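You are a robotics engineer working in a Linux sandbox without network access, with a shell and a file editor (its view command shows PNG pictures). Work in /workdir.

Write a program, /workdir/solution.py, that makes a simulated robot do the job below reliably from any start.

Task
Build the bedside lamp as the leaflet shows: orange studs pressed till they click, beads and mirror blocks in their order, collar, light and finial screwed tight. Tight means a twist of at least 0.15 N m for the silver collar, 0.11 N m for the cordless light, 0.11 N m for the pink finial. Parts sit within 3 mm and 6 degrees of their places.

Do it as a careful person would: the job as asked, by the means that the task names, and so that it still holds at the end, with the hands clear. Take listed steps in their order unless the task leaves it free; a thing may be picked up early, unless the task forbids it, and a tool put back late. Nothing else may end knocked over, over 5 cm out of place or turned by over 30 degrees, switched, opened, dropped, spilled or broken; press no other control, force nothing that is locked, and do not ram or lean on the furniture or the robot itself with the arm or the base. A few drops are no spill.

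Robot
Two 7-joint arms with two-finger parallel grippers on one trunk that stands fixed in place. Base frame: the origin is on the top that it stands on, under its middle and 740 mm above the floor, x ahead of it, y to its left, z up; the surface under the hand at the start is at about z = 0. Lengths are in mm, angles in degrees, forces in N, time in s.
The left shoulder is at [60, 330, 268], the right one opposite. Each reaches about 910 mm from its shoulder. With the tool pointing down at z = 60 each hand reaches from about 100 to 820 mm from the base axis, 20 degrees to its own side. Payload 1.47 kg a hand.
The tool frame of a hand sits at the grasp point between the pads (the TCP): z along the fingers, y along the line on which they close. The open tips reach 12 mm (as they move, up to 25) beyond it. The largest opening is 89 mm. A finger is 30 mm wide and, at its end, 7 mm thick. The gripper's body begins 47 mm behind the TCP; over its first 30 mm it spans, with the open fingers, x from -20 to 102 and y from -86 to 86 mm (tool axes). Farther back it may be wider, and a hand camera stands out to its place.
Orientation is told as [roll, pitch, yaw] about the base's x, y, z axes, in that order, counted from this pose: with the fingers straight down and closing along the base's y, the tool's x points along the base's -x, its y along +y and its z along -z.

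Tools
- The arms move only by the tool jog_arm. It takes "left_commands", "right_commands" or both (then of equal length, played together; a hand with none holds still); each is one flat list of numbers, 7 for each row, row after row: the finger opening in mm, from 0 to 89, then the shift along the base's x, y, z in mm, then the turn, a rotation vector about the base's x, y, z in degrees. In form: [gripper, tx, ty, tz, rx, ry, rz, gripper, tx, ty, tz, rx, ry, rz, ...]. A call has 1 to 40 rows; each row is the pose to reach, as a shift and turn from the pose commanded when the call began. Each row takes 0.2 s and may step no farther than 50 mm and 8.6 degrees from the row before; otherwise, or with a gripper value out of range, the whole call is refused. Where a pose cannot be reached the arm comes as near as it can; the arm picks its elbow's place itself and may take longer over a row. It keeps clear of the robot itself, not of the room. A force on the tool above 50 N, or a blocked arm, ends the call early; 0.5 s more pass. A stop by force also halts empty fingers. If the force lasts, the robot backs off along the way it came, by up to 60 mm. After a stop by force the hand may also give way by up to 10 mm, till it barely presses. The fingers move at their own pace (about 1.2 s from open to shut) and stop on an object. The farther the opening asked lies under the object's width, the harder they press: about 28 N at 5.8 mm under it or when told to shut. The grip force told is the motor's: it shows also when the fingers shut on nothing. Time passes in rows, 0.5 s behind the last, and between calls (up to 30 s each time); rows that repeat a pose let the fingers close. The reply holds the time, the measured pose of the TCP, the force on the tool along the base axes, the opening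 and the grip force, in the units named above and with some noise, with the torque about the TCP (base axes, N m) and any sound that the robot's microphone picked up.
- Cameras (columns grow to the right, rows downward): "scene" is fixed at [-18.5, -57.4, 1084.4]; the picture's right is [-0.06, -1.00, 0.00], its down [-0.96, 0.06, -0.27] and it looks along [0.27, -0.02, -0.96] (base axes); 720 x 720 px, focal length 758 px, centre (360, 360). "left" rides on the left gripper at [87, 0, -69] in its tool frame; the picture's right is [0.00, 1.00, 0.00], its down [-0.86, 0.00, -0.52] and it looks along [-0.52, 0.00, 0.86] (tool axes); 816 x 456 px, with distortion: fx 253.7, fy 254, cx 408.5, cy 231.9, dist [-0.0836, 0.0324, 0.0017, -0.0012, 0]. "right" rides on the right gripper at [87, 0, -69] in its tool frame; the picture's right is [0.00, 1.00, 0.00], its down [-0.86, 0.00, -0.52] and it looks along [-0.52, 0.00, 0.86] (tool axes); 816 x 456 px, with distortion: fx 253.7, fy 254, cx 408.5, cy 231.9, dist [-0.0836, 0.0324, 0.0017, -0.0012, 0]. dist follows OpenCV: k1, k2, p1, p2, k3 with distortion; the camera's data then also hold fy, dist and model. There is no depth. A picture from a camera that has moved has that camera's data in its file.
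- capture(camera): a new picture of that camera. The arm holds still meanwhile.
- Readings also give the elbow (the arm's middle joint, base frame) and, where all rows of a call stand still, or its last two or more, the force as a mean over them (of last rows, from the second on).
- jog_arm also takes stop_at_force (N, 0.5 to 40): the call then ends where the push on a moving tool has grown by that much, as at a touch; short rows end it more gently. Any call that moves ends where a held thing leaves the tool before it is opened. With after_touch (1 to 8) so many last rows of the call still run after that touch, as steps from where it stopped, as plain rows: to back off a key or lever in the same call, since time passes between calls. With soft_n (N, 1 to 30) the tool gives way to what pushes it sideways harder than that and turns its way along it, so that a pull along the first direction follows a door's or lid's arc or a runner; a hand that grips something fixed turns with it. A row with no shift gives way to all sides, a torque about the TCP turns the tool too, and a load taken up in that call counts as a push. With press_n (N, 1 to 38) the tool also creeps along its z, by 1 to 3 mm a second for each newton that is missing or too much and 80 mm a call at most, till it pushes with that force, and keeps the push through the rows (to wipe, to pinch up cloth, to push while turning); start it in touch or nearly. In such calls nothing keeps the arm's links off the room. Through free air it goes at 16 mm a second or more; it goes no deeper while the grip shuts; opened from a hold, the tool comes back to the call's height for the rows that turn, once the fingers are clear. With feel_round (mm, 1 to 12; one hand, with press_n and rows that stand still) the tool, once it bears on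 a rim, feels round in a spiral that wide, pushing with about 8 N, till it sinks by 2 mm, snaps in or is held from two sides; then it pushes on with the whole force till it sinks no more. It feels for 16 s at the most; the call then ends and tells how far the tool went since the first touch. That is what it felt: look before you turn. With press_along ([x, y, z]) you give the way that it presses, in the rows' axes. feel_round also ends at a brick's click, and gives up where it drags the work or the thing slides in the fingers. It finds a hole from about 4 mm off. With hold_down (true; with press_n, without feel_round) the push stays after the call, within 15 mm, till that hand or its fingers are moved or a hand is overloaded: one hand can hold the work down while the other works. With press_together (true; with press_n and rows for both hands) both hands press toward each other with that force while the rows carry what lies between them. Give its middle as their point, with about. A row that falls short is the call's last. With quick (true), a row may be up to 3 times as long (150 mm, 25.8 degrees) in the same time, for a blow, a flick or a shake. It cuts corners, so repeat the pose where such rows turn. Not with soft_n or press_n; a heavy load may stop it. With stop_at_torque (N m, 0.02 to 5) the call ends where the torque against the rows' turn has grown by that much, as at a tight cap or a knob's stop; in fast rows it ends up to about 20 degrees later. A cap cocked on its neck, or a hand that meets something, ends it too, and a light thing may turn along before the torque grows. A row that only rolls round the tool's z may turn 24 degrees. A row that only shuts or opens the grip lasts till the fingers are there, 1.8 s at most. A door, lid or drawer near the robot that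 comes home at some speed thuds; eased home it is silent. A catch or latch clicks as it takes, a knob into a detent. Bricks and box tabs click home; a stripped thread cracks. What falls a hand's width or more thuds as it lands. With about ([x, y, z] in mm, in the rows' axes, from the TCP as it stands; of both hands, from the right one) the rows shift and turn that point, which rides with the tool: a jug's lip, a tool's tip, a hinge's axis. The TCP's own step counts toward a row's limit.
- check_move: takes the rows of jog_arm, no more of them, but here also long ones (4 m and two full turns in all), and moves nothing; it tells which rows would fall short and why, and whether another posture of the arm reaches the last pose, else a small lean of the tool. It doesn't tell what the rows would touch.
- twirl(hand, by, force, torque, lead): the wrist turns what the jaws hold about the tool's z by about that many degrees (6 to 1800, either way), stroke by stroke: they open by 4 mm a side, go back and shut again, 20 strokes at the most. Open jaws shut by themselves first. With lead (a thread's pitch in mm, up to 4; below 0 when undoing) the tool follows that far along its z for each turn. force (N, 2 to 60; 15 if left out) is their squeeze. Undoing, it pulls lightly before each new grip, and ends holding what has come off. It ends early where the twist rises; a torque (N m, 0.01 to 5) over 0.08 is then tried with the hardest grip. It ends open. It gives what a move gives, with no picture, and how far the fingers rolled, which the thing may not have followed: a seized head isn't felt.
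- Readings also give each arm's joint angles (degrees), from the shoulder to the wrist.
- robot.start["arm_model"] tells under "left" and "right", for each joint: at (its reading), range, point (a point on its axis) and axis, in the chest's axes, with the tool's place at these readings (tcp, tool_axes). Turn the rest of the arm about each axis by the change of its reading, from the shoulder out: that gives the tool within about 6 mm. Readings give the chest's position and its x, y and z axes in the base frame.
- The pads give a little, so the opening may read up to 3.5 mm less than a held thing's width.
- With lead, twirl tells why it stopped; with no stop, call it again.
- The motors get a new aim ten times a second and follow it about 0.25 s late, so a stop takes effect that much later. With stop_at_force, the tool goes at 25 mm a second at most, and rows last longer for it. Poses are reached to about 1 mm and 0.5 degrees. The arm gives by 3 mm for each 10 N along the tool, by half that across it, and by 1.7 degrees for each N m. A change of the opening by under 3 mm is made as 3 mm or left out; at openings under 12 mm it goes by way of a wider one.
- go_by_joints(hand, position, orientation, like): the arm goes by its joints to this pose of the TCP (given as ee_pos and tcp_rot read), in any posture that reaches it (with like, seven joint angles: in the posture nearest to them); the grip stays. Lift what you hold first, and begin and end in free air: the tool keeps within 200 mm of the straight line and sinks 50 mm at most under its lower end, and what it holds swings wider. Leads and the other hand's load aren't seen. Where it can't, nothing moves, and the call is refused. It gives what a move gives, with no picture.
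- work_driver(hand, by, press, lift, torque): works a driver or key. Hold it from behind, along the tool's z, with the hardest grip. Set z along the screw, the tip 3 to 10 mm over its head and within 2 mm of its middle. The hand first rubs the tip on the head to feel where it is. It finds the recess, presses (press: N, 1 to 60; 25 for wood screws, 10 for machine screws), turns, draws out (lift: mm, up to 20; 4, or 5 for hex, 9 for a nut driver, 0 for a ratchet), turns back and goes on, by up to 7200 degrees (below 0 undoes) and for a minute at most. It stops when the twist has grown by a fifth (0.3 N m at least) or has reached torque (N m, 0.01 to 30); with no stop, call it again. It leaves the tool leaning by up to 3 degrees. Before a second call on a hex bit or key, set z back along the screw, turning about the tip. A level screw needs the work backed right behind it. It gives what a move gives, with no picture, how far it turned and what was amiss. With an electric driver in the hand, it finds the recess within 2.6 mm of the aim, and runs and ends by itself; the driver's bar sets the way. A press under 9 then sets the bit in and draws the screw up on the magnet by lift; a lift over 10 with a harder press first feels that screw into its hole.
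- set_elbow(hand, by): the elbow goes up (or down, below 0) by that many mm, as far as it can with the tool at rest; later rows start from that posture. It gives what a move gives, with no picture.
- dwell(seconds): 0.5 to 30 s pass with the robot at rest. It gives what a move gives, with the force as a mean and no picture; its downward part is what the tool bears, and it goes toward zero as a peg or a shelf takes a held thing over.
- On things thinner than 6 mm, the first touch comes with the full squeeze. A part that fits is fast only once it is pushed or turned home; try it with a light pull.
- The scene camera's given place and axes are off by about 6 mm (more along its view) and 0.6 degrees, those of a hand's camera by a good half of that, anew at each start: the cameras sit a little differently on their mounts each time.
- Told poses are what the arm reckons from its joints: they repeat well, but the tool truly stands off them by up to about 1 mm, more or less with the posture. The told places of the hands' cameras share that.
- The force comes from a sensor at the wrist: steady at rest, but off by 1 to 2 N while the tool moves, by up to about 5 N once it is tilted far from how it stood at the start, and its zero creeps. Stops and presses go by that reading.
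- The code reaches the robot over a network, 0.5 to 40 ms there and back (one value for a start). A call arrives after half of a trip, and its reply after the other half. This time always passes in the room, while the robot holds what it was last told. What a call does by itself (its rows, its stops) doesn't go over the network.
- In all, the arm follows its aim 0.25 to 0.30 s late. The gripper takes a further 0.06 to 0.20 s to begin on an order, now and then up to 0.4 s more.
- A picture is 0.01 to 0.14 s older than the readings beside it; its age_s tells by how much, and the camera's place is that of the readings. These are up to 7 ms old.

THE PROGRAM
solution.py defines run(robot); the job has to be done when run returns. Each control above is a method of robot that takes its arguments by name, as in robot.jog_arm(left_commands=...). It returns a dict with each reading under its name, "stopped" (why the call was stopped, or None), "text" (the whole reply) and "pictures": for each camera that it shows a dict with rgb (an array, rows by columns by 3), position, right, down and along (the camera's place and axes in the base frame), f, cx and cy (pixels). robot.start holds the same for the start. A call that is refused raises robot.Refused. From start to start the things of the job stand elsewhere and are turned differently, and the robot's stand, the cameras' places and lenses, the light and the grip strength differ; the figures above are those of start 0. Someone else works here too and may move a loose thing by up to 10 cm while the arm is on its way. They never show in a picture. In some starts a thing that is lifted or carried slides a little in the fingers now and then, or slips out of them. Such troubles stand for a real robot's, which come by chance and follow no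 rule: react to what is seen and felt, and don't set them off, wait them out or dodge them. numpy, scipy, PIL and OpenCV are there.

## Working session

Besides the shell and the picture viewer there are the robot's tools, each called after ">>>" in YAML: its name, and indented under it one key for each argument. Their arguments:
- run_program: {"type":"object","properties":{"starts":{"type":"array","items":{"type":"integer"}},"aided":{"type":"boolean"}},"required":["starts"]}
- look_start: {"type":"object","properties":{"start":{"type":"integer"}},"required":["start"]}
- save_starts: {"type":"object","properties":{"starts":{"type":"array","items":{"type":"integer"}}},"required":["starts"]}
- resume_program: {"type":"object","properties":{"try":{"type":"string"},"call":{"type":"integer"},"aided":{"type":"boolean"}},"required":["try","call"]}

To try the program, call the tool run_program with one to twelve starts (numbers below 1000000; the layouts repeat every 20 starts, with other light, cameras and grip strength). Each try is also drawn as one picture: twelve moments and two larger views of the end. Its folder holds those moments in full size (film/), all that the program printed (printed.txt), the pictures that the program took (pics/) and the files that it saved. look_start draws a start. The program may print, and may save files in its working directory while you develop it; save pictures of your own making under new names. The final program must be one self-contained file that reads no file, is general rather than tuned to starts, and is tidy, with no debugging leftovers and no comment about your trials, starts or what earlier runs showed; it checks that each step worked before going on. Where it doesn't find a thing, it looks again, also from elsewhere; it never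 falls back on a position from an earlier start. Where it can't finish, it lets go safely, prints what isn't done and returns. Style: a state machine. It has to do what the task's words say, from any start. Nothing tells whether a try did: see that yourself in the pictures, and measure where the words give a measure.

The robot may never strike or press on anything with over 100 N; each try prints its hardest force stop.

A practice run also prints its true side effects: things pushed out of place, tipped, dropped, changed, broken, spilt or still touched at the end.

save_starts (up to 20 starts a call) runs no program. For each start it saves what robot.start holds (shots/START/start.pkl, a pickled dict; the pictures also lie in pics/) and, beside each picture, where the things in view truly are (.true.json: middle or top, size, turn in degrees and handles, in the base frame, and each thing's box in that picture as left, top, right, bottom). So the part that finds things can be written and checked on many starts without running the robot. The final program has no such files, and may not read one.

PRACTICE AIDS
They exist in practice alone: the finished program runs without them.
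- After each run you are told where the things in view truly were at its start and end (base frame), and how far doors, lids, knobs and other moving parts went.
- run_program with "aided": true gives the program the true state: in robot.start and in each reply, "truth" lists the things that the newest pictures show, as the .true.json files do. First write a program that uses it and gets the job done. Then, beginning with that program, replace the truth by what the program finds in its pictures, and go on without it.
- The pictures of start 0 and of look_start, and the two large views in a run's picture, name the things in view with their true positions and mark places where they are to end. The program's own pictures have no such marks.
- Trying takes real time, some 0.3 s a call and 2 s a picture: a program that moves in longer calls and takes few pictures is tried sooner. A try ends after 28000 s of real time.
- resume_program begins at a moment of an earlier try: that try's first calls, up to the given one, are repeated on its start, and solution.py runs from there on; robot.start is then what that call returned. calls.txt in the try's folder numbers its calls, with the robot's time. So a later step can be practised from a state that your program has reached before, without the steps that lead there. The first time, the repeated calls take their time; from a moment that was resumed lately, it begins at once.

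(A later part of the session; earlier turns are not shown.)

```bash
cd /workdir && ls -la . src dev && cat build.py
```

```text
.:
total 152
drwxr-xr-x  9 agent agent  4096 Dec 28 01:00 .
drwxr-xr-x 22 root  root   4096 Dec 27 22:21 ..
drwxr-xr-x  2 agent agent  4096 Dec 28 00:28 __pycache__
-rw-r--r--  1 agent agent   493 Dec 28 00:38 build.py
-rw-r--r--  1 agent agent  1312 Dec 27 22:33 cam.py
-rw-r--r--  1 agent agent  1053 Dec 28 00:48 crops.py
-rw-r--r--  1 agent agent  2137 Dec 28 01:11 data.py
drwxr-xr-x  2 agent agent  4096 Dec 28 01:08 dev
-rw-r--r--  1 agent agent  3445 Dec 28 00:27 hx.py
-rw-r--r--  1 agent agent  1193 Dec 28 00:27 kin.py
-rw-r--r--  1 agent agent 45003 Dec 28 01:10 lamp.py
-rw-r--r--  1 agent agent   757 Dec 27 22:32 mont.py
drwxr-xr-x  2 agent agent  4096 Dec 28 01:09 pics
-rwxr-xr-x  1 agent agent   575 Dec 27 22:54 pr.sh
drwxr-xr-x 23 agent agent  4096 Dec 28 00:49 runs
drwxr-xr-x 22 agent agent  4096 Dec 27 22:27 shots
-rw-r--r--  1 agent agent 25798 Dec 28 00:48 solution.py
drwxr-xr-x  2 agent agent  4096 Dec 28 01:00 src
drwxr-xr-x  3 agent agent  4096 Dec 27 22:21 start0
-rw-r--r--  1 agent agent   378 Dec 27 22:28 tt.py

dev:
total 44
drwxr-xr-x 2 agent agent 4096 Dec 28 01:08 .
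drwxr-xr-x 9 agent agent 4096 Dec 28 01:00 ..
-rw-r--r-- 1 agent agent  889 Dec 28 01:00 cal0.py
-rw-r--r-- 1 agent agent 1833 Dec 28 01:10 close0.py
-rw-r--r-- 1 agent agent 2628 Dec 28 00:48 collect.py
-rw-r--r-- 1 agent agent 1008 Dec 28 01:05 det0.py
-rw-r--r-- 1 agent agent 1771 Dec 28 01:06 det1.py
-rw-r--r-- 1 agent agent  996 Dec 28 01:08 det2.py
-rw-r--r-- 1 agent agent 1627 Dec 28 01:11 mounts.pkl
-rw-r--r-- 1 agent agent 1122 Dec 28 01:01 ov.py
-rw-r--r-- 1 agent agent 3088 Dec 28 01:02 shape.py

src:
total 64
drwxr-xr-x 2 agent agent  4096 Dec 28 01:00 .
drwxr-xr-x 9 agent agent  4096 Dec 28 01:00 ..
-rw-r--r-- 1 agent agent  3634 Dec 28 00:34 a_geometry.py
-rw-r--r-- 1 agent agent  7093 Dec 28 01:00 b_robot.py
-rw-r--r-- 1 agent agent  5746 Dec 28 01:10 c_kit.py
-rw-r--r-- 1 agent agent 11314 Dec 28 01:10 d_vision.py
-rw-r--r-- 1 agent agent  7249 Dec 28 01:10 e_room.py
-rw-r--r-- 1 agent agent  9233 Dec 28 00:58 f_arm.py
-rw-r--r-- 1 agent agent   734 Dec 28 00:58 z_dev.py
import sys,glob
final='final' in sys.argv
extra=[a for a in sys.argv[1:] if a.endswith('.py')]
files=sorted(glob.glob('/workdir/src/*.py'))
out=''.join(open(f).read() for f in files)
if final: out=''.join(l for l in out.splitlines(True) if not l.rstrip().endswith('# DEV')).rstrip()+'\n'
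open('/workdir/lamp.py','w').write(out) if not final else None
for f in extra: out+='\n'+open(f).read()
if 'lib' not in sys.argv: open('/workdir/solution.py','w').write(out)
print(out.count('\n'),'lines')
```

```bash
cd /workdir && cat src/a_geometry.py src/b_robot.py src/c_kit.py
```

```text
"""Builds the bedside lamp: studs, beads and mirror blocks, collar, light, shade, finial.

Lengths are in mm, angles in degrees, forces in N. Every place is found anew with the
hand cameras; only the shapes of the robot and of the kit are known beforehand.
"""
from dataclasses import dataclass, field

import cv2
import numpy as np
from scipy.optimize import least_squares
from scipy.spatial.transform import Rotation

UP = np.array([0.0, 0.0, 1.0])
TOOL_DOWN = np.diag([-1.0, 1.0, -1.0])


class Setback(Exception):
    """A step did not go as planned; the state machine looks again and retries."""


# ----------------------------------------------------------------------------- geometry

def unit(v):
    return v / np.maximum(np.linalg.norm(v, axis=-1, keepdims=True), 1e-9)


def turn(vector):
    """Rotation matrix of a rotation vector."""
    return Rotation.from_rotvec(vector, degrees=True).as_matrix()


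def turn_between(start, end):
    """Rotation vector that takes one orientation to another."""
    return Rotation.from_matrix(end @ np.swapaxes(start, -1, -2)).as_rotvec(degrees=True)


def heading(angle):
    return np.array([np.cos(np.radians(angle)), np.sin(np.radians(angle)), 0.0])


def bearing(v):
    return np.degrees(np.arctan2(v[1], v[0]))


def wrap(angle, period=360.0):
    return (angle + period / 2) % period - period / 2


def angle_between(a, b):
    return np.degrees(np.arccos(np.clip(a @ b, -1.0, 1.0)))


def apart(a, b):
    """Distance seen from above."""
    return float(np.hypot(a[0] - b[0], a[1] - b[1]))


def hand_frame(yaw, lean=0.0):
    """Tool axes; a positive lean raises the camera's side of the hand."""
    return turn(UP * yaw) @ turn([0.0, lean, 0.0]) @ TOOL_DOWN


def upright_frame(axis, yaw=0.0):
    """Axes of a thing that was turned by yaw and then tipped so that its z lies along axis."""
    hinge = np.cross(UP, axis)
    hinge = unit(hinge) if np.linalg.norm(hinge) > 1e-6 else np.array([1.0, 0.0, 0.0])
    return turn(hinge * angle_between(UP, axis)) @ turn(UP * yaw)


@dataclass
class Solid:
    """A box, or with round set a cylinder along its z, that the robot keeps clear of."""
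    centre: np.ndarray
    half: np.ndarray
    frame: np.ndarray = field(default_factory=lambda: np.eye(3))
    round: bool = False

    @classmethod
    def box(cls, low, high):
        low, high = np.array(low, float), np.array(high, float)
        return cls((low + high) / 2, (high - low) / 2)

    @classmethod
    def rod(cls, a, b, radius):
        a, b = np.array(a, float), np.array(b, float)
        half = np.array([radius, radius, np.linalg.norm(b - a) / 2])
        return cls((a + b) / 2, half, upright_frame(unit(b - a)), True)

    def distance(self, points):
        local = np.abs((points - self.centre) @ self.frame)
        if self.round:
            local = np.stack([np.hypot(local[..., 0], local[..., 1]), local[..., 2]], -1)
        over = local - (self.half[1:] if self.round else self.half)
        outside = np.maximum(over, 0)
        return np.sqrt((outside * outside).sum(-1)) + np.minimum(over.max(-1), 0)


def clearance(solids, points, radii=0.0, enough=40.0):
    """Least gap between the solids and each set of points (the last axis but one)."""
    gap = np.full(points.shape[:-2], enough)
    flat = points.reshape(-1, 3)
    low, high = flat.min(0), flat.max(0)
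    for solid in solids:
        reach = np.abs(solid.frame) @ solid.half + enough + np.max(radii)
        if np.all(solid.centre + reach > low) and np.all(solid.centre - reach < high):
            gap = np.minimum(gap, (solid.distance(points) - radii).min(-1))
    return gap


# ----------------------------------------------------------------------------- the robot's shape

FULL_OPEN = 89.0
FINGER_HALF_WIDTH = 16.0
LENS = np.array([87.0, 0.0, -69.0])
LENS_AXIS = np.array([-0.5172, 0.0, 0.8558])
STAND = [Solid.rod((0, 0, 0), (0, 0, 28), 53), Solid.rod((0, 0, 0), (0, 0, 75), 40),
         Solid.box((-106, -27, 71), (76, 27, 99)), Solid.rod((0, 0, 97), (-170, 0, 750), 22)]


def tip_reach(opening):
    """How far the finger tips stand beyond the TCP; they swing on links 55 mm long."""
    return np.sqrt(55.0 ** 2 - (opening / 2 - 9.0) ** 2) - 30.0


def lattice(xs, ys, zs):
    return np.stack(np.meshgrid(xs, ys, zs, indexing="ij"), -1).reshape(-1, 3)


def finger_points(opening):
    """Points on both fingers and their links, in the tool frame."""
    tip, inner = tip_reach(opening), opening / 2
    across = np.linspace(-FINGER_HALF_WIDTH, FINGER_HALF_WIDTH, 5)
    one = np.vstack([lattice(across, [inner, inner + 7], [tip, tip - 6]),
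                     lattice(across, [inner, inner + 14], tip - np.array([12, 24, 36, 48])),
                     lattice([-7, 7], [inner + 26], [tip - 46]),
                     lattice([-7, 7], [62 + max(0, opening - 18) * 0.34], [-46, -58, -72])])
    return np.vstack([one, one * [1, -1, 1]])


def body_points():
    """Points on the gripper's body, the box on its back and the camera, in the tool frame."""
    around = np.radians(np.arange(0, 360, 18))
    oval = np.sign([np.cos(around), np.sin(around)]) * np.abs([np.cos(around), np.sin(around)]) ** 0.7
    rings = [np.c_[oval[0] * x, oval[1] * y, np.full(len(around), z)] for z, x, y in
             ((-47, 24, 52), (-72, 28, 53), (-98, 31, 51), (-124, 34, 47), (-150, 37, 41), (-185, 37, 37))]
    camera = lattice([-13, 13], [-13, 0, 13], [-26, -13, 0]) @ turn([0, -31.1, 0]).T + LENS
    bracket = np.vstack([np.linspace([37, y, -120], [78, y, -92], 5) for y in (-7, 7)])
    return np.vstack(rings + [lattice([-12, 0, 12], np.linspace(-40, 40, 7), [-47]), camera, bracket,
                              lattice([-44, -56], [-18, -6, 6, 18], [-80, -100, -121])])


BODY = body_points()


def placed(points, position, frame):
    """Points given in a frame, for one pose or an array of poses."""
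    return points @ np.swapaxes(frame, -1, -2) + position[..., None, :]


class Chain:
    """Kinematics of one arm, for many postures at once."""
    LINK_RADII = np.array([72.0, 72, 72, 72, 70, 62, 58, 62, 78, 52, 46])

    def __init__(self, model, origin):
        self.at = np.array(model["at"], float)
        self.low, self.high = np.array(model["range"], float).T
        self.points = np.array(model["point"], float) + origin
        self.axes = unit(np.array(model["axis"], float))
        self.tcp = np.array(model["tcp"], float) + origin
        self.frame = Rotation.from_matrix(np.array(model["tool_axes"], float).T).as_matrix()
        self.cross = np.array([np.cross(np.eye(3), axis) for axis in self.axes])
        self.shoulder = self.points[0]
        foot = self.shoulder * [1, 1, 0]
        self.column = [Solid.rod(foot, foot + UP * 20, 65), Solid.rod(foot, foot + UP * 160, 50),
                       Solid.rod(foot + UP * 160, self.shoulder + UP * 50, 85),
                       Solid.box(foot + [-105, -30, 0], foot + [0, 30, 70])]

    def forward(self, q):
        """Tool position, tool axes, joint points and joint axes of postures q."""
        angles = np.radians(q - self.at)[..., None, None]
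        frame, shift = np.tile(np.eye(3), (len(q), 1, 1)), np.zeros((len(q), 3))
        points, axes = [], []
        for i, cross in enumerate(self.cross):
            points.append(frame @ self.points[i] + shift)
            axes.append(frame @ self.axes[i])
            frame = frame @ (np.eye(3) + np.sin(angles[:, i]) * cross + (1 - np.cos(angles[:, i])) * (cross @ cross))
            shift = points[i] - frame @ self.points[i]
        return frame @ self.tcp + shift, frame @ self.frame, np.stack(points, 1), np.stack(axes, 1)

    def follow(self, q, position, frame, steps=4, settle=False):
        """Least joint motion to a pose, as the robot does it; settle also raises the elbow."""
        q = np.array(q, float)
        for step in range(steps + 1):
            at, axes, points, spins = self.forward(q)
            error = np.c_[(position - at) / 300, np.radians(turn_between(axes, frame))]
            if step == steps:
                return q, np.abs(error).max(1) < 0.004
            jacobian = np.concatenate([np.cross(spins, at[:, None] - points) / 300, spins], 2)
            flipped = np.swapaxes(jacobian, 1, 2)
            inverse = jacobian @ np.linalg.inv(flipped @ jacobian + 1e-4 * np.eye(6))
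            move = (inverse @ error[..., None])[..., 0]
            if settle and step < steps - 3:
                wish = np.radians(-q * [0, 0, 0.4, 0, 0.1, 0, 0])[..., None]
                move += (wish - inverse @ (flipped @ wish))[..., 0]
            q += np.degrees(move * np.minimum(1, 0.5 / (np.abs(move).max(1, keepdims=True) + 1e-9)))
            if settle:
                q[:, 6] = wrap(q[:, 6])
                q[:, :6] = np.clip(q[:, :6], self.low[:6], self.high[:6])

    def solve(self, position, frame):
        """Elbow-up postures for an array of poses, and which of them reach their pose."""
        wrist = position - frame[:, :, 2] * 200 - self.shoulder
        q = np.tile([0.0, -10.0, 0.0, 120.0, 0.0, 60.0, 0.0], (len(position), 1))
        q[:, 0] = np.degrees(np.arctan2(wrist[:, 1], wrist[:, 0])) * self.axes[0, 2]
        _, axes, _, spins = self.forward(q)
        roll = np.einsum("ni,ni->n", np.cross(axes[:, :, 1], frame[:, :, 1]), spins[:, 6])
        q[:, 6] = np.degrees(np.arctan2(roll, np.einsum("ni,ni->n", axes[:, :, 1], frame[:, :, 1])))
        return self.follow(q, position, frame, 22, settle=True)

    def slack(self, q):
        """Degrees left to the nearest joint limit or to a stretched elbow."""
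        return np.minimum(np.minimum(q - self.low, self.high - q).min(-1), q[..., 3] - 30)

    def links(self, q):
        """Centres of the balls that wrap the arm's links, from the shoulder to the flange."""
        points = self.forward(q)[2]
        shoulder, elbow, wrist, flange = points[:, 1], points[:, 3], points[:, 5], points[:, 6]
        return np.stack([shoulder + (elbow - shoulder) * s for s in (0.25, 0.5, 0.75, 1)]
                        + [elbow + (wrist - elbow) * s for s in (0.2, 0.4, 0.6, 0.8, 1)]
                        + [wrist + (flange - wrist) * s for s in (0.55, 1)], 1)




def hand_outlines(opening):
    """The convex pieces of the gripper that show in its camera's picture, in the tool frame."""
    tip, inner = tip_reach(opening), opening / 2
    finger = np.vstack([lattice([-14, 14], [inner, inner + 7], [tip]),
                        lattice([-16, 16], [inner, inner + 14], [tip - 12, tip - 48])])
    link = np.vstack([lattice([-17, 17], [inner, inner + 30], [tip - 44]), lattice([-17, 17], [25, 90], [-60])])
    return [finger, link, finger * [1, -1, 1], link * [1, -1, 1], lattice([-24, 24], [-52, 52], [-47, -80])]


# ----------------------------------------------------------------------------- the kit

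SMOOTH, CREASE, HOLE = 0, 1, 2


def turned_edges(profile, sides=36, at=(0.0, 0.0), sharp=50.0):
    """Edge samples of a turned or square piece, given as (radius, height) from its foot up.

    Each row holds a point, the stretch of edge that it stands for, the normals of the two
    faces that meet there, and its sort: a smooth edge shows only as part of the outline.
    """
    profile = np.array(profile, float)
    slopes = unit(np.diff(profile, axis=0))
    outward = np.c_[slopes[:, 1], -slopes[:, 0]]
    half = 180.0 / sides
    corner = 1 / np.cos(np.radians(half)) if sides == 4 else 1.0
    rows = []

    def add(a, b, one, other, sort):
        count = int(np.ceil(np.linalg.norm(b - a) / 4))
        for i in range(count):
            rows.append([a + (b - a) * (i + 0.5) / count + [*at, 0], (b - a) / count, one, other, [sort] * 3])

    for angle in np.arange(sides) * 2 * half:
        left, right = ([heading(angle + side) * r * corner + UP * z for r, z in profile] for side in (-half, half))
        faces, following = ([heading(angle + side) * r + UP * z for r, z in outward] for side in (0, 2 * half))
        for i in range(len(profile)):
            below, above = faces[max(i - 1, 0)], faces[min(i, len(faces) - 1)]
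            if below is above and abs(below[2]) == 1 and profile[i, 0] < 5:
                add(*(left[i], right[i])[::int(below[2])], below, above, HOLE)
            else:
                add(left[i], right[i], below, above, CREASE * (below is above or angle_between(below, above) > sharp))
            if i and profile[i, 1] > profile[i - 1, 1]:
                add(right[i - 1], right[i], below, following[i - 1], SMOOTH)
    return np.array(rows, float)


def spoke_edges(inner, outer, height, width):
    return np.array([[heading(angle) * r + heading(angle + 90) * side + UP * height, heading(angle) * 4, UP, UP, [CREASE] * 3]
                     for angle in (0, 120, 240) for r in np.arange(inner, outer, 4) for side in (-width / 2, width / 2)])


@dataclass(eq=False)
class Kind:
    """Shape and look of a part; heights count from its foot along its axis."""
    name: str
    colour: str
    blocks: tuple            # (radius, from, to) of the solids that wrap it
    edges: np.ndarray
    period: float = 0.0      # turn about its axis after which it looks the same; 0 if round
    tilts: tuple = ()        # tilts at which it can come to rest, other than upright

    def __post_init__(self):
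        self.radius, self.height = self.blocks[0][0], self.blocks[-1][2]
        self.square = self.period == 90


MAT_TOP = 10.0
PINS = np.array([[36.0, 36, 0], [-36, 36, 0], [-36, -36, 0], [36, -36, 0]])
BEAD_EDGES = turned_edges(((4, 0), (12.5, 0), (16.5, 2.5), (16.5, 10.5), (12.5, 13), (4, 13)), sharp=90)
BASE = Kind("lamp base", "dark", ((50, 0, 22), (4, 22, 167)), np.vstack(
    [turned_edges(((50, 20), (0, 20)), 4), turned_edges(((4, 100), (4, 166), (0, 166)), 12, sharp=100)]
    + [turned_edges(((2.5, 30.5), (0, 30.5)), 12, pin[:2]) for pin in PINS]), 90)
STUD = Kind("orange stud", "orange", ((9, 0, 18),),
            turned_edges(((2.7, 0), (8.6, 0), (8.6, 12.5), (3.8, 18), (0, 18)), sharp=80), tilts=(90, 180))
BLACK_BEAD = Kind("black bead", "dark", ((16.5, 0, 13),), BEAD_EDGES, tilts=(28, 90))
PINK_BEAD = Kind("pink bead", "pink", ((16.5, 0, 13),), BEAD_EDGES, tilts=(28, 90))
BLUE_BEAD = Kind("blue bead", "blue", ((16.5, 0, 13),), BEAD_EDGES, tilts=(28, 90))
BLOCK = Kind("mirror block", "pale", ((14, 0, 28),),
             turned_edges(((4.3, 0.7), (13.8, 0.7), (13.8, 27.3), (4.3, 27.3)), 4), 90, (25, 90))
COLLAR = Kind("silver collar", "pale", ((14.5, 0, 16), (4, 16, 24)), np.vstack(
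    [turned_edges(((4, 0), (14.4, 0), (14.4, 15.5), (0, 15.5))), turned_edges(((3.2, 19), (3.2, 24), (0, 24)), 12)]),
    tilts=(28, 90, 146))
LIGHT = Kind("cordless light", "pale", ((21, 0, 54), (3, 54, 73)), np.vstack(
    [turned_edges(((4, 0), (21, 0), (21, 12))), turned_edges(((21, 12), (21, 53), (0, 53))),
     turned_edges(((2.5, 57), (2.5, 72), (0, 72)), 12)]), tilts=(90,))
SHADE = Kind("lamp shade", "pale", ((62.5, 0, 74), (12.5, 74, 82)), np.vstack(
    [turned_edges(((62.4, 0), (62.4, 74), (0, 74)), 48), turned_edges(((12.5, 82), (3, 82)), 24),
     spoke_edges(18, 58, 72.3, 3.7)]), 120)
FINIAL = Kind("pink finial", "pink", ((12, 0, 22),),
              turned_edges(((3, 0), (12, 0), (12, 15.2), (9.7, 19), (5, 22), (0, 22)), sharp=80), tilts=(90, 180))


@dataclass(eq=False)
class Part:
    """A part with the place of its foot's middle and its axes."""
    kind: Kind
    foot: np.ndarray
    frame: np.ndarray
    score: float = 0.0
    evidence: float = 0.0

    @property
    def axis(self):
        return self.frame[:, 2]

    @property
    def tilt(self):
        return angle_between(UP, self.axis)

    @property
    def yaw(self):
        return bearing(self.frame[:, 0])

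    @property
    def centre(self):
        """Middle of its body."""
        return self.at(self.kind.blocks[0][2] / 2)

    def at(self, height):
        return self.foot + self.axis * height

    def moved(self, position, frame):
        """The same part as seen from outside a frame that stands at this pose."""
        return Part(self.kind, frame @ self.foot + position, frame @ self.frame)

    def seen_from(self, position, frame):
        return self.moved(-position @ frame, frame.T)

    def points(self):
        return placed(self.kind.edges[::3, 0], self.foot, self.frame)

    def solids(self):
        return [Solid(self.at((low + high) / 2), np.array([r, r, (high - low) / 2]), self.frame, not self.kind.square)
                for r, low, high in self.kind.blocks]
```

```bash
cd /workdir && cat src/d_vision.py src/e_room.py
```

```text
# ----------------------------------------------------------------------------- pictures

TINTS = {"orange": [0, 1, 0], "blue": [0, -1, 0], "pink": [0, 0, 1]}


class Mount:
    """How a hand camera sits on its mount: shift and turn in its own axes, found by calibration."""

    def __init__(self):
        self.error = np.zeros(6)


def sample(image, pixels):
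    """The image's values at these places."""
    if not pixels.size:
        return np.zeros((*pixels.shape[:-1], 3))
    flat = np.clip(pixels.reshape(-1, 2), -9, 9999).astype(np.float32)
    rows = np.pad(flat, ((0, -len(flat) % 512), (0, 0))).reshape(-1, 512, 2)
    values = cv2.remap(image, rows, None, cv2.INTER_LINEAR)
    return values.reshape(rows.shape[0] * 512, -1)[:len(flat)].reshape(*pixels.shape[:-1], -1)


class View:
    """One picture of a hand camera, with its colours balanced on the grey mat."""

    def __init__(self, picture, mount, hand):
        self.mount = mount
        self.told_position = np.array(picture["position"], float)
        self.told_axes = Rotation.from_matrix(np.array([picture[k] for k in ("right", "down", "along")]).T).as_matrix()
        self.focal = np.array([picture["f"], picture.get("fy", picture["f"])])
        self.middle = np.array([picture["cx"], picture["cy"]])
        self.distortion = picture.get("dist", np.zeros(5))
        self.settle()
        self.rgb = np.ascontiguousarray(picture["rgb"], np.uint8)
        self.free = np.zeros(self.rgb.shape[:2], np.uint8)
        self.free[5:-5, 5:-5] = 1
        for points in hand:
            self.cover(points)
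        pixels = self.project(lattice(np.arange(200, 460, 8), np.arange(-330, 330, 8), [MAT_TOP]))
        mat = sample(self.rgb, pixels)[sample(self.free, pixels)[:, 0] > 0]
        grey = mat[np.ptp(mat, axis=1) < 0.4 * mat.max(1)]
        self.grey = np.float32(np.median(grey, axis=0) if len(grey) > 30 else np.median(self.rgb)) + 1
        red, green, blue = cv2.split(cv2.GaussianBlur(self.rgb / self.grey, (0, 0), 0.6))
        light = red + green + blue + 0.4
        self.features = cv2.merge([np.log(light + 1.1), 1.3 * (red - blue) / light, (red + blue - 2 * green) / light])

    def settle(self):
        """Takes over the latest calibration."""
        self.position = self.told_position + self.told_axes @ self.mount.error[:3]
        self.axes = self.told_axes @ turn(self.mount.error[3:])

    def project(self, points):
        local = (points - self.position) @ self.axes
        depth = np.maximum(local[..., 2], np.hypot(local[..., 0], local[..., 1]) / 2.2 + 1e-6)
        x, y = local[..., 0] / depth, local[..., 1] / depth
        k1, k2, p1, p2, k3 = self.distortion
        r = x * x + y * y
        gain = 1 + r * (k1 + r * (k2 + r * k3))
        bent = [x * gain + 2 * p1 * x * y + p2 * (r + 2 * x * x), y * gain + 2 * p2 * x * y + p1 * (r + 2 * y * y)]
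        return np.stack(bent, -1) * self.focal + self.middle

    def cover(self, points):
        """Leaves out what lies behind these points."""
        hull = cv2.convexHull(self.project(points).astype(np.int32))
        cv2.fillConvexPoly(self.free, hull, 0)
        cv2.polylines(self.free, [hull], True, 0, 5)

    def shows(self, points):
        return sample(self.free, self.project(points))[..., 0] > 0

    def contrast(self, pixels, normals, signs):
        """How strongly the picture changes across these places; with signs, in that way only."""
        step = sample(self.features, pixels - normals * 0.8) - sample(self.features, pixels + normals * 0.8)
        return np.where(signs.any(-1), np.maximum((step * signs).sum(-1), 0), np.sqrt((step * step).sum(-1)))

    def outline(self, part):
        """The part's edges that show: points, pixels, outward normals, signs and weights in pixels."""
        edges = part.kind.edges
        sight = (self.position - part.foot) @ part.frame - edges[:, 0]
        one, other = (sight * edges[:, 2]).sum(1) > 0, (sight * edges[:, 3]).sum(1) > 0
        shown = (one != other) | (one & (edges[:, 4, 0] != SMOOTH))
        shown[shown] = self.shows(placed(edges[shown, 0], part.foot, part.frame))
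        edges, rim = edges[shown], (one != other)[shown]
        hole = edges[:, 4, 0] == HOLE
        points, along, outward = np.moveaxis(edges[:, :3] + edges[:, 3:4] * [[0], [0], [1]], 1, 0) @ part.frame.T
        points = points + part.foot
        pixels, ahead, beside = self.project(np.stack([points, points + along, points + outward]))
        normals = unit((ahead - pixels)[:, ::-1] * [1, -1])
        normals[rim & (((beside - pixels) * normals).sum(1) < 0)] *= -1
        signs = np.outer(rim, TINTS.get(part.kind.colour, [0, 0, 0])) + np.outer(hole, [1, 0, 0])
        return points, pixels, normals, signs, np.linalg.norm(ahead - pixels, axis=1) * (1 + hole)


def firmness(contrast):
    """From 0 for the mat's grain to 1 for a sure edge."""
    return contrast ** 2 / (contrast ** 2 + 0.1 ** 2)


def match_edges(part, view, reach):
    """For each edge point of a part, the best edge of the picture within reach pixels.

    Gives the points, how their pixel moves across the edge for each mm, the miss in pixels,
    the edge's firmness and the length that the point stands for.
    """
    points, pixels, normals, signs, lengths = view.outline(part)
    if not len(points):
        return points, points, lengths, lengths, lengths
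    offsets = np.arange(-reach - 0.5, reach + 0.6, 0.5)
    across = view.contrast(pixels[:, None] + normals[:, None] * offsets[:, None], normals[:, None], signs[:, None])
    before, here, after = across[:, :-2], across[:, 1:-1], across[:, 2:]
    peaks = (here >= before) & (here > after)
    merit = peaks * np.sqrt(here) * firmness(here) * np.exp(-0.8 * (offsets[1:-1] / reach) ** 2)
    best = np.arange(len(points)), merit.argmax(1)
    bend = np.minimum(before[best] + after[best] - 2 * here[best], -1e-6)
    miss = offsets[best[1] + 1] + np.clip(0.25 * (before[best] - after[best]) / bend, -0.25, 0.25)
    slopes = ((view.project(points[:, None] + np.eye(3)) - pixels[:, None]) * normals[:, None]).sum(-1)
    return points, slopes, miss, firmness(here[best]) * peaks[best], lengths


def rate(part, views):
    """Scores a pose by the share of its outline that lies on edges, and by how much edge it explains."""
    found, whole = 0.0, 1e-6
    for view in views:
        _, _, miss, firm, lengths = match_edges(part, view, 2)
        found += lengths @ (firm * np.exp(-miss ** 2 / 1.5))
        whole += lengths.sum()
    part.score, part.evidence = found / whole, found - 0.25 * whole
    return part


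def adjust(sightings, reaches, mounts=()):
    """Moves parts, and with mounts also the cameras, till outlines and pictures agree.

    Each sighting is a part, its views, and the rows (shift in mm, turn in degrees) of the ways
    in which it may move, each as long as a likely error.
    """
    starts = np.cumsum([6 * len(mounts)] + [len(ways) for _, _, ways in sightings])
    mount_ways = np.array([5, 5, 5, 0.5, 0.5, 0.5])
    for reach in reaches:
        rows, misses, weights = [], [], []
        for (part, views, ways), start in zip(sightings, starts):
            for view in views:
                points, slopes, miss, firm, lengths = match_edges(part, view, reach)
                row = np.zeros((len(points), starts[-1]))
                row[:, start:start + len(ways)] = np.c_[slopes, np.radians(np.cross(points - part.centre, slopes))] @ ways.T
                if view.mount in mounts:
                    swing = np.radians(np.cross(points - view.position, slopes))
                    first = 6 * mounts.index(view.mount)
                    row[:, first:first + 6] = -np.c_[slopes @ view.axes, swing @ view.axes] * mount_ways
                rows.append(row), misses.append(miss), weights.append(firm * lengths)
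        rows, misses, weights = np.vstack(rows), np.concatenate(misses), np.concatenate(weights)
        step = np.zeros(starts[-1])
        for scale in (reach, reach / 2, reach / 3):
            weighted = rows.T * (weights / (1 + ((misses - rows @ step) / scale) ** 2) ** 2)
            step = np.linalg.solve(weighted @ rows + 3 * np.eye(len(step)), weighted @ misses)
        for i, mount in enumerate(mounts):
            mount.error += step[6 * i:6 * i + 6] * mount_ways
        for (part, views, ways), start in zip(sightings, starts):
            change = step[start:start + len(ways)] @ ways
            centre, spin = part.centre, turn(change[3:])
            part.foot, part.frame = centre + change[:3] + spin @ (part.foot - centre), spin @ part.frame
            for view in views if mounts else ():
                view.settle()


SLIDING = np.diag([3.0, 3, 0, 0, 0, 3])[[0, 1, 5]]
SETTLING = np.diag([3.0, 3, 1, 0, 0, 3])[[0, 1, 2, 5]]
TUMBLING = np.diag([3.0, 3, 3, 6, 6, 6])


def slide(part, views, span):
    """Shifts a part over the table, by up to span, to where its outline meets the most edges."""
    steps = np.linspace(-span, span, 2 * int(np.ceil(span / 2)) + 1)
    shifts = lattice(steps, steps, [0])
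    found, whole = np.zeros(len(shifts)), 1e-6
    for view in views:
        points, pixels, normals, signs, lengths = view.outline(part)
        if len(points):
            moves = view.project(points + np.eye(3)[:, None]) - pixels
            found += firmness(view.contrast(pixels + np.tensordot(shifts, moves, 1), normals, signs)) @ lengths
            whole += lengths.sum()
    part.foot, part.evidence = part.foot + shifts[found.argmax()], found.max() - 0.25 * whole
    return part


def ranked(parts):
    return sorted(parts, key=lambda part: -part.evidence)


def likeness(colours, name):
    """From 0 to 1: how well these colours, balanced on the mat, go with a colour's name."""
    red, green, blue = np.moveaxis(colours + 0.03, -1, 0)
    warmth, redness, light = (red - blue) / (red + blue), (red - green) / (red + green), (red + green + blue) / 3
    plain = (0.2 - np.abs(warmth)) / 0.06
    measure = {"orange": (warmth - 0.45) / 0.2,
               "pink": np.minimum(redness - 0.25, 0.55 - warmth) / 0.1,
               "blue": (-0.15 - warmth) / 0.2,
               "dark": (0.75 - light) / 0.45,
               "pale": np.minimum(plain, (light - 0.6) / 0.2)}[name]
    return np.clip(measure, 0, 1)


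def seen_from_above(views, points, measure):
    """Mean over the views of what measure makes of the colours at a grid of points; steep views count more."""
    total, weights = 0.0, 1e-9
    for view in views:
        pixels = view.project(points)
        weight = sample(view.free, pixels)[..., 0] * unit(view.position - points)[..., 2] ** 3
        total, weights = total + weight * measure(sample(view.rgb, pixels) / view.grey, weight > 0), weights + weight
    return total / (weights + 0.05)


def standing_out(colours, shown, on_mat):
    """From 0 to 1: how much each colour of a grid differs from the ground round it."""
    shades = np.log(colours + 0.2)
    for ground in (on_mat, ~on_mat):
        shades[ground] -= np.median(shades[ground & shown], axis=0) if (ground & shown).any() else 0
    shades[~shown] = 0
    shades -= (cv2.medianBlur(np.clip(shades * 100 + 128, 0, 255).astype(np.uint8), 41) - 128.0) / 100
    return np.clip((np.abs(shades).max(-1) + np.abs(shades[..., 0] - shades[..., 2])) / 0.3 - 0.25, 0, 1)


# ----------------------------------------------------------------------------- the room

LEAST_SCORE = 0.25
DEBUG, RESULTS = [], []  # DEV


def resting(kind, spot, floor, tilt=0.0, angle=0.0):
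    """A part on a floor with its middle over a spot, turned or tipped towards some angle."""
    axis = UP * np.cos(np.radians(tilt)) + heading(angle) * np.sin(np.radians(tilt))
    part = Part(kind, np.zeros(3), upright_frame(axis, angle))
    part.foot = (spot - part.centre) * [1, 1, 0] + UP * (floor - (part.points()[:, 2].min() if tilt else 0))
    return part


class Room:
    """What has been seen so far: the mat, the lamp as far as it is built, and the loose parts."""

    def __init__(self):
        self.mat = Solid.box((120, -600, -10), (470, 600, MAT_TOP))
        self.columns = []
        self.base = None
        self.loose = []
        self.fitted = []

    def floor(self, point):
        return MAT_TOP * (self.mat.distance(point * [1, 1, 0]) < 0)

    def top(self):
        """Height that a hand and its load have to pass over."""
        return max([MAT_TOP + BASE.height] + [part.at(part.kind.height)[2] for part in self.fitted])

    def furniture(self):
        rail = self.mat.centre[0] + self.mat.half[0]
        lean = turn([0, 36, 0])
        leaflet = Solid(np.array([rail + 8, self.mat.centre[1], 0]) + lean @ [20, 0, 165],
                        np.array([20, 260, 175]), lean)
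        return [Solid.box((-400, -900, -100), (900, 900, 0)), self.mat, leaflet,
                Solid.box((rail, -700, 0), (rail + 12, 700, 26)), Solid.box((rail + 215, -900, 0), (1200, 900, 1500))]

    def parts(self):
        return self.loose + self.fitted + ([self.base] if self.base else [])

    def solids(self, without=()):
        return self.furniture() + [solid for part in self.parts() if part not in without for solid in part.solids()]

    def measure_mat(self, views):
        """Finds the mat's edges, where its grey meets the wood."""
        def span(xs, ys, axis):
            points = lattice(xs, ys, [MAT_TOP]).reshape(len(xs), -1, 3)
            woody = seen_from_above(views, points, lambda colours, _: colours[..., 0] > 1.3 * colours[..., 2] + 0.02)
            steps, wood = (xs, ys)[axis], np.median(woody, axis=1 - axis) > 0.5
            middle = len(steps) // 2
            if not (wood[:middle].any() and wood[middle:].any()):
                raise Setback("the mat's edges do not show")
            return steps[:middle][wood[:middle]].max() - 1, steps[middle:][wood[middle:]].min() + 1

        near, far = span(np.arange(60.0, 600), np.arange(-300.0, 300, 10), 0)
        right, left = span(np.arange(near + 20, far - 20, 8), np.arange(-680.0, 680), 1)
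        self.mat = Solid.box((near, right, -10), (far, left, MAT_TOP))

    def best_views(self, point, views, without=(), most=5):
        """The nearest views in which nothing stands before a point."""
        solids = STAND + self.columns + [solid for part in self.parts() if part not in without
                                         and np.linalg.norm(part.centre - point) > 15 for solid in part.solids()]
        views = [view for view in views if view.shows(point)
                 and clearance(solids, np.linspace(point, view.position, 50)[2:], enough=1.0) > 0]
        return sorted(views, key=lambda view: np.linalg.norm(view.position - point))[:most]

    def locate(self, kind, spot, views, span=8.0):
        """The poses near a spot in which the part can rest, the one that fits the views best first."""
        if span > 12:
            turns = np.arange(0, kind.period if kind.square else 1, 10)
            guesses = [slide(resting(kind, spot, self.floor(spot), 0, angle), views[:3], span) for angle in turns]
            spot, span = ranked(guesses)[0].centre, 4.0
        floors = set(self.floor(spot + lattice([-1, 1], [-1, 1], [0]) * (kind.radius + 2)))
        poses = []
        for tilt in (0, *kind.tilts):
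            angles = np.arange(0, kind.period or 1, 6) if tilt % 180 == 0 else np.arange(0, 360, 20)
            guesses = [slide(resting(kind, spot, floor, tilt, angle), views, span) for floor in floors for angle in angles]
            for guess in ranked(guesses)[:3]:
                adjust([(guess, views, TUMBLING if tilt % 90 else SETTLING)], (3, 3, 2, 2, 2))
                lowest = guess.points()[:, 2].min()
                rate(guess, views)
                guess.evidence *= 1.0 if tilt == 0 else 0.9 if len(floors) > 1 or tilt > 45 else 0.65
                guess.evidence *= np.exp(-(min(abs(lowest - floor) for floor in floors) / 7) ** 2)
                if tilt % 90 == 0 or guess.tilt > 12:
                    poses.append(guess)
        return ranked(poses)

    def spots(self, kind, views):
        """Free places where something of this kind's size and colour shows, the likeliest first."""
        def measure(colours, shown):
            like = likeness(colours, kind.colour)
            return like * standing_out(colours, shown, floor > 0) if kind.colour == "pale" else like

        low, high = self.mat.centre - self.mat.half, self.mat.centre + self.mat.half
        xs = np.arange(low[0] - 230, high[0] + 15, 3)
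        points = lattice(xs, np.arange(low[1] - 110, high[1] + 110, 3), [0]).reshape(len(xs), -1, 3)
        floor = self.floor(points)
        points[..., 2] = floor + min(kind.blocks[0][2] * 0.7, kind.radius * 1.4)
        evidence, size = np.float32(seen_from_above(views, points, measure)), kind.radius / 3
        evidence = cv2.GaussianBlur(evidence, (0, 0), size * 0.5) - 0.6 * cv2.GaussianBlur(evidence, (0, 0), size * 1.6)
        peaks = (evidence == cv2.dilate(evidence, np.ones((9, 9)))) & (evidence > 0.06)
        peaks[:2] = peaks[:, :2] = peaks[:, -2:] = False
        return [spot for spot in points[peaks][np.argsort(-evidence[peaks])] if self.is_vacant(spot, 0)]

    def is_vacant(self, spot, radius):
        """Whether a thing of this radius can lie at a spot."""
        taken = STAND[:1] + self.columns + [part.solids()[0] for part in self.loose + [self.base] if part]
        return (spot[0] < self.mat.centre[0] + self.mat.half[0]
                and clearance(taken, np.linspace(spot * [1, 1, 0], spot, 4)) > radius)

    def search(self, kinds, views, around=None):
        """Adds to the room as many parts of these kinds as show in the views."""
        wanted, found = list(kinds), []
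        for kind in dict.fromkeys(kinds):
            spots = [spot for spot in self.spots(kind, views) if around is None or apart(spot, around) < 200]
            for spot in spots[:wanted.count(kind) + (3 if kind.radius > 30 else 12)]:
                near = self.best_views(spot, views)
                if len(near) > 1:
                    found.append(self.locate(kind, spot, near, 0.7 * kind.radius if kind.radius > 30 else 12.0)[0])
        for part in sorted(found, key=lambda part: -part.score):
            if part.kind in wanted and part.score > LEAST_SCORE and self.is_vacant(part.centre, 0.4 * part.kind.radius):
                wanted.remove(part.kind)
                if part.kind is BASE:
                    self.base = part
                else:
                    self.loose.append(part)
            elif DEBUG: DEBUG.append(part)  # DEV
```

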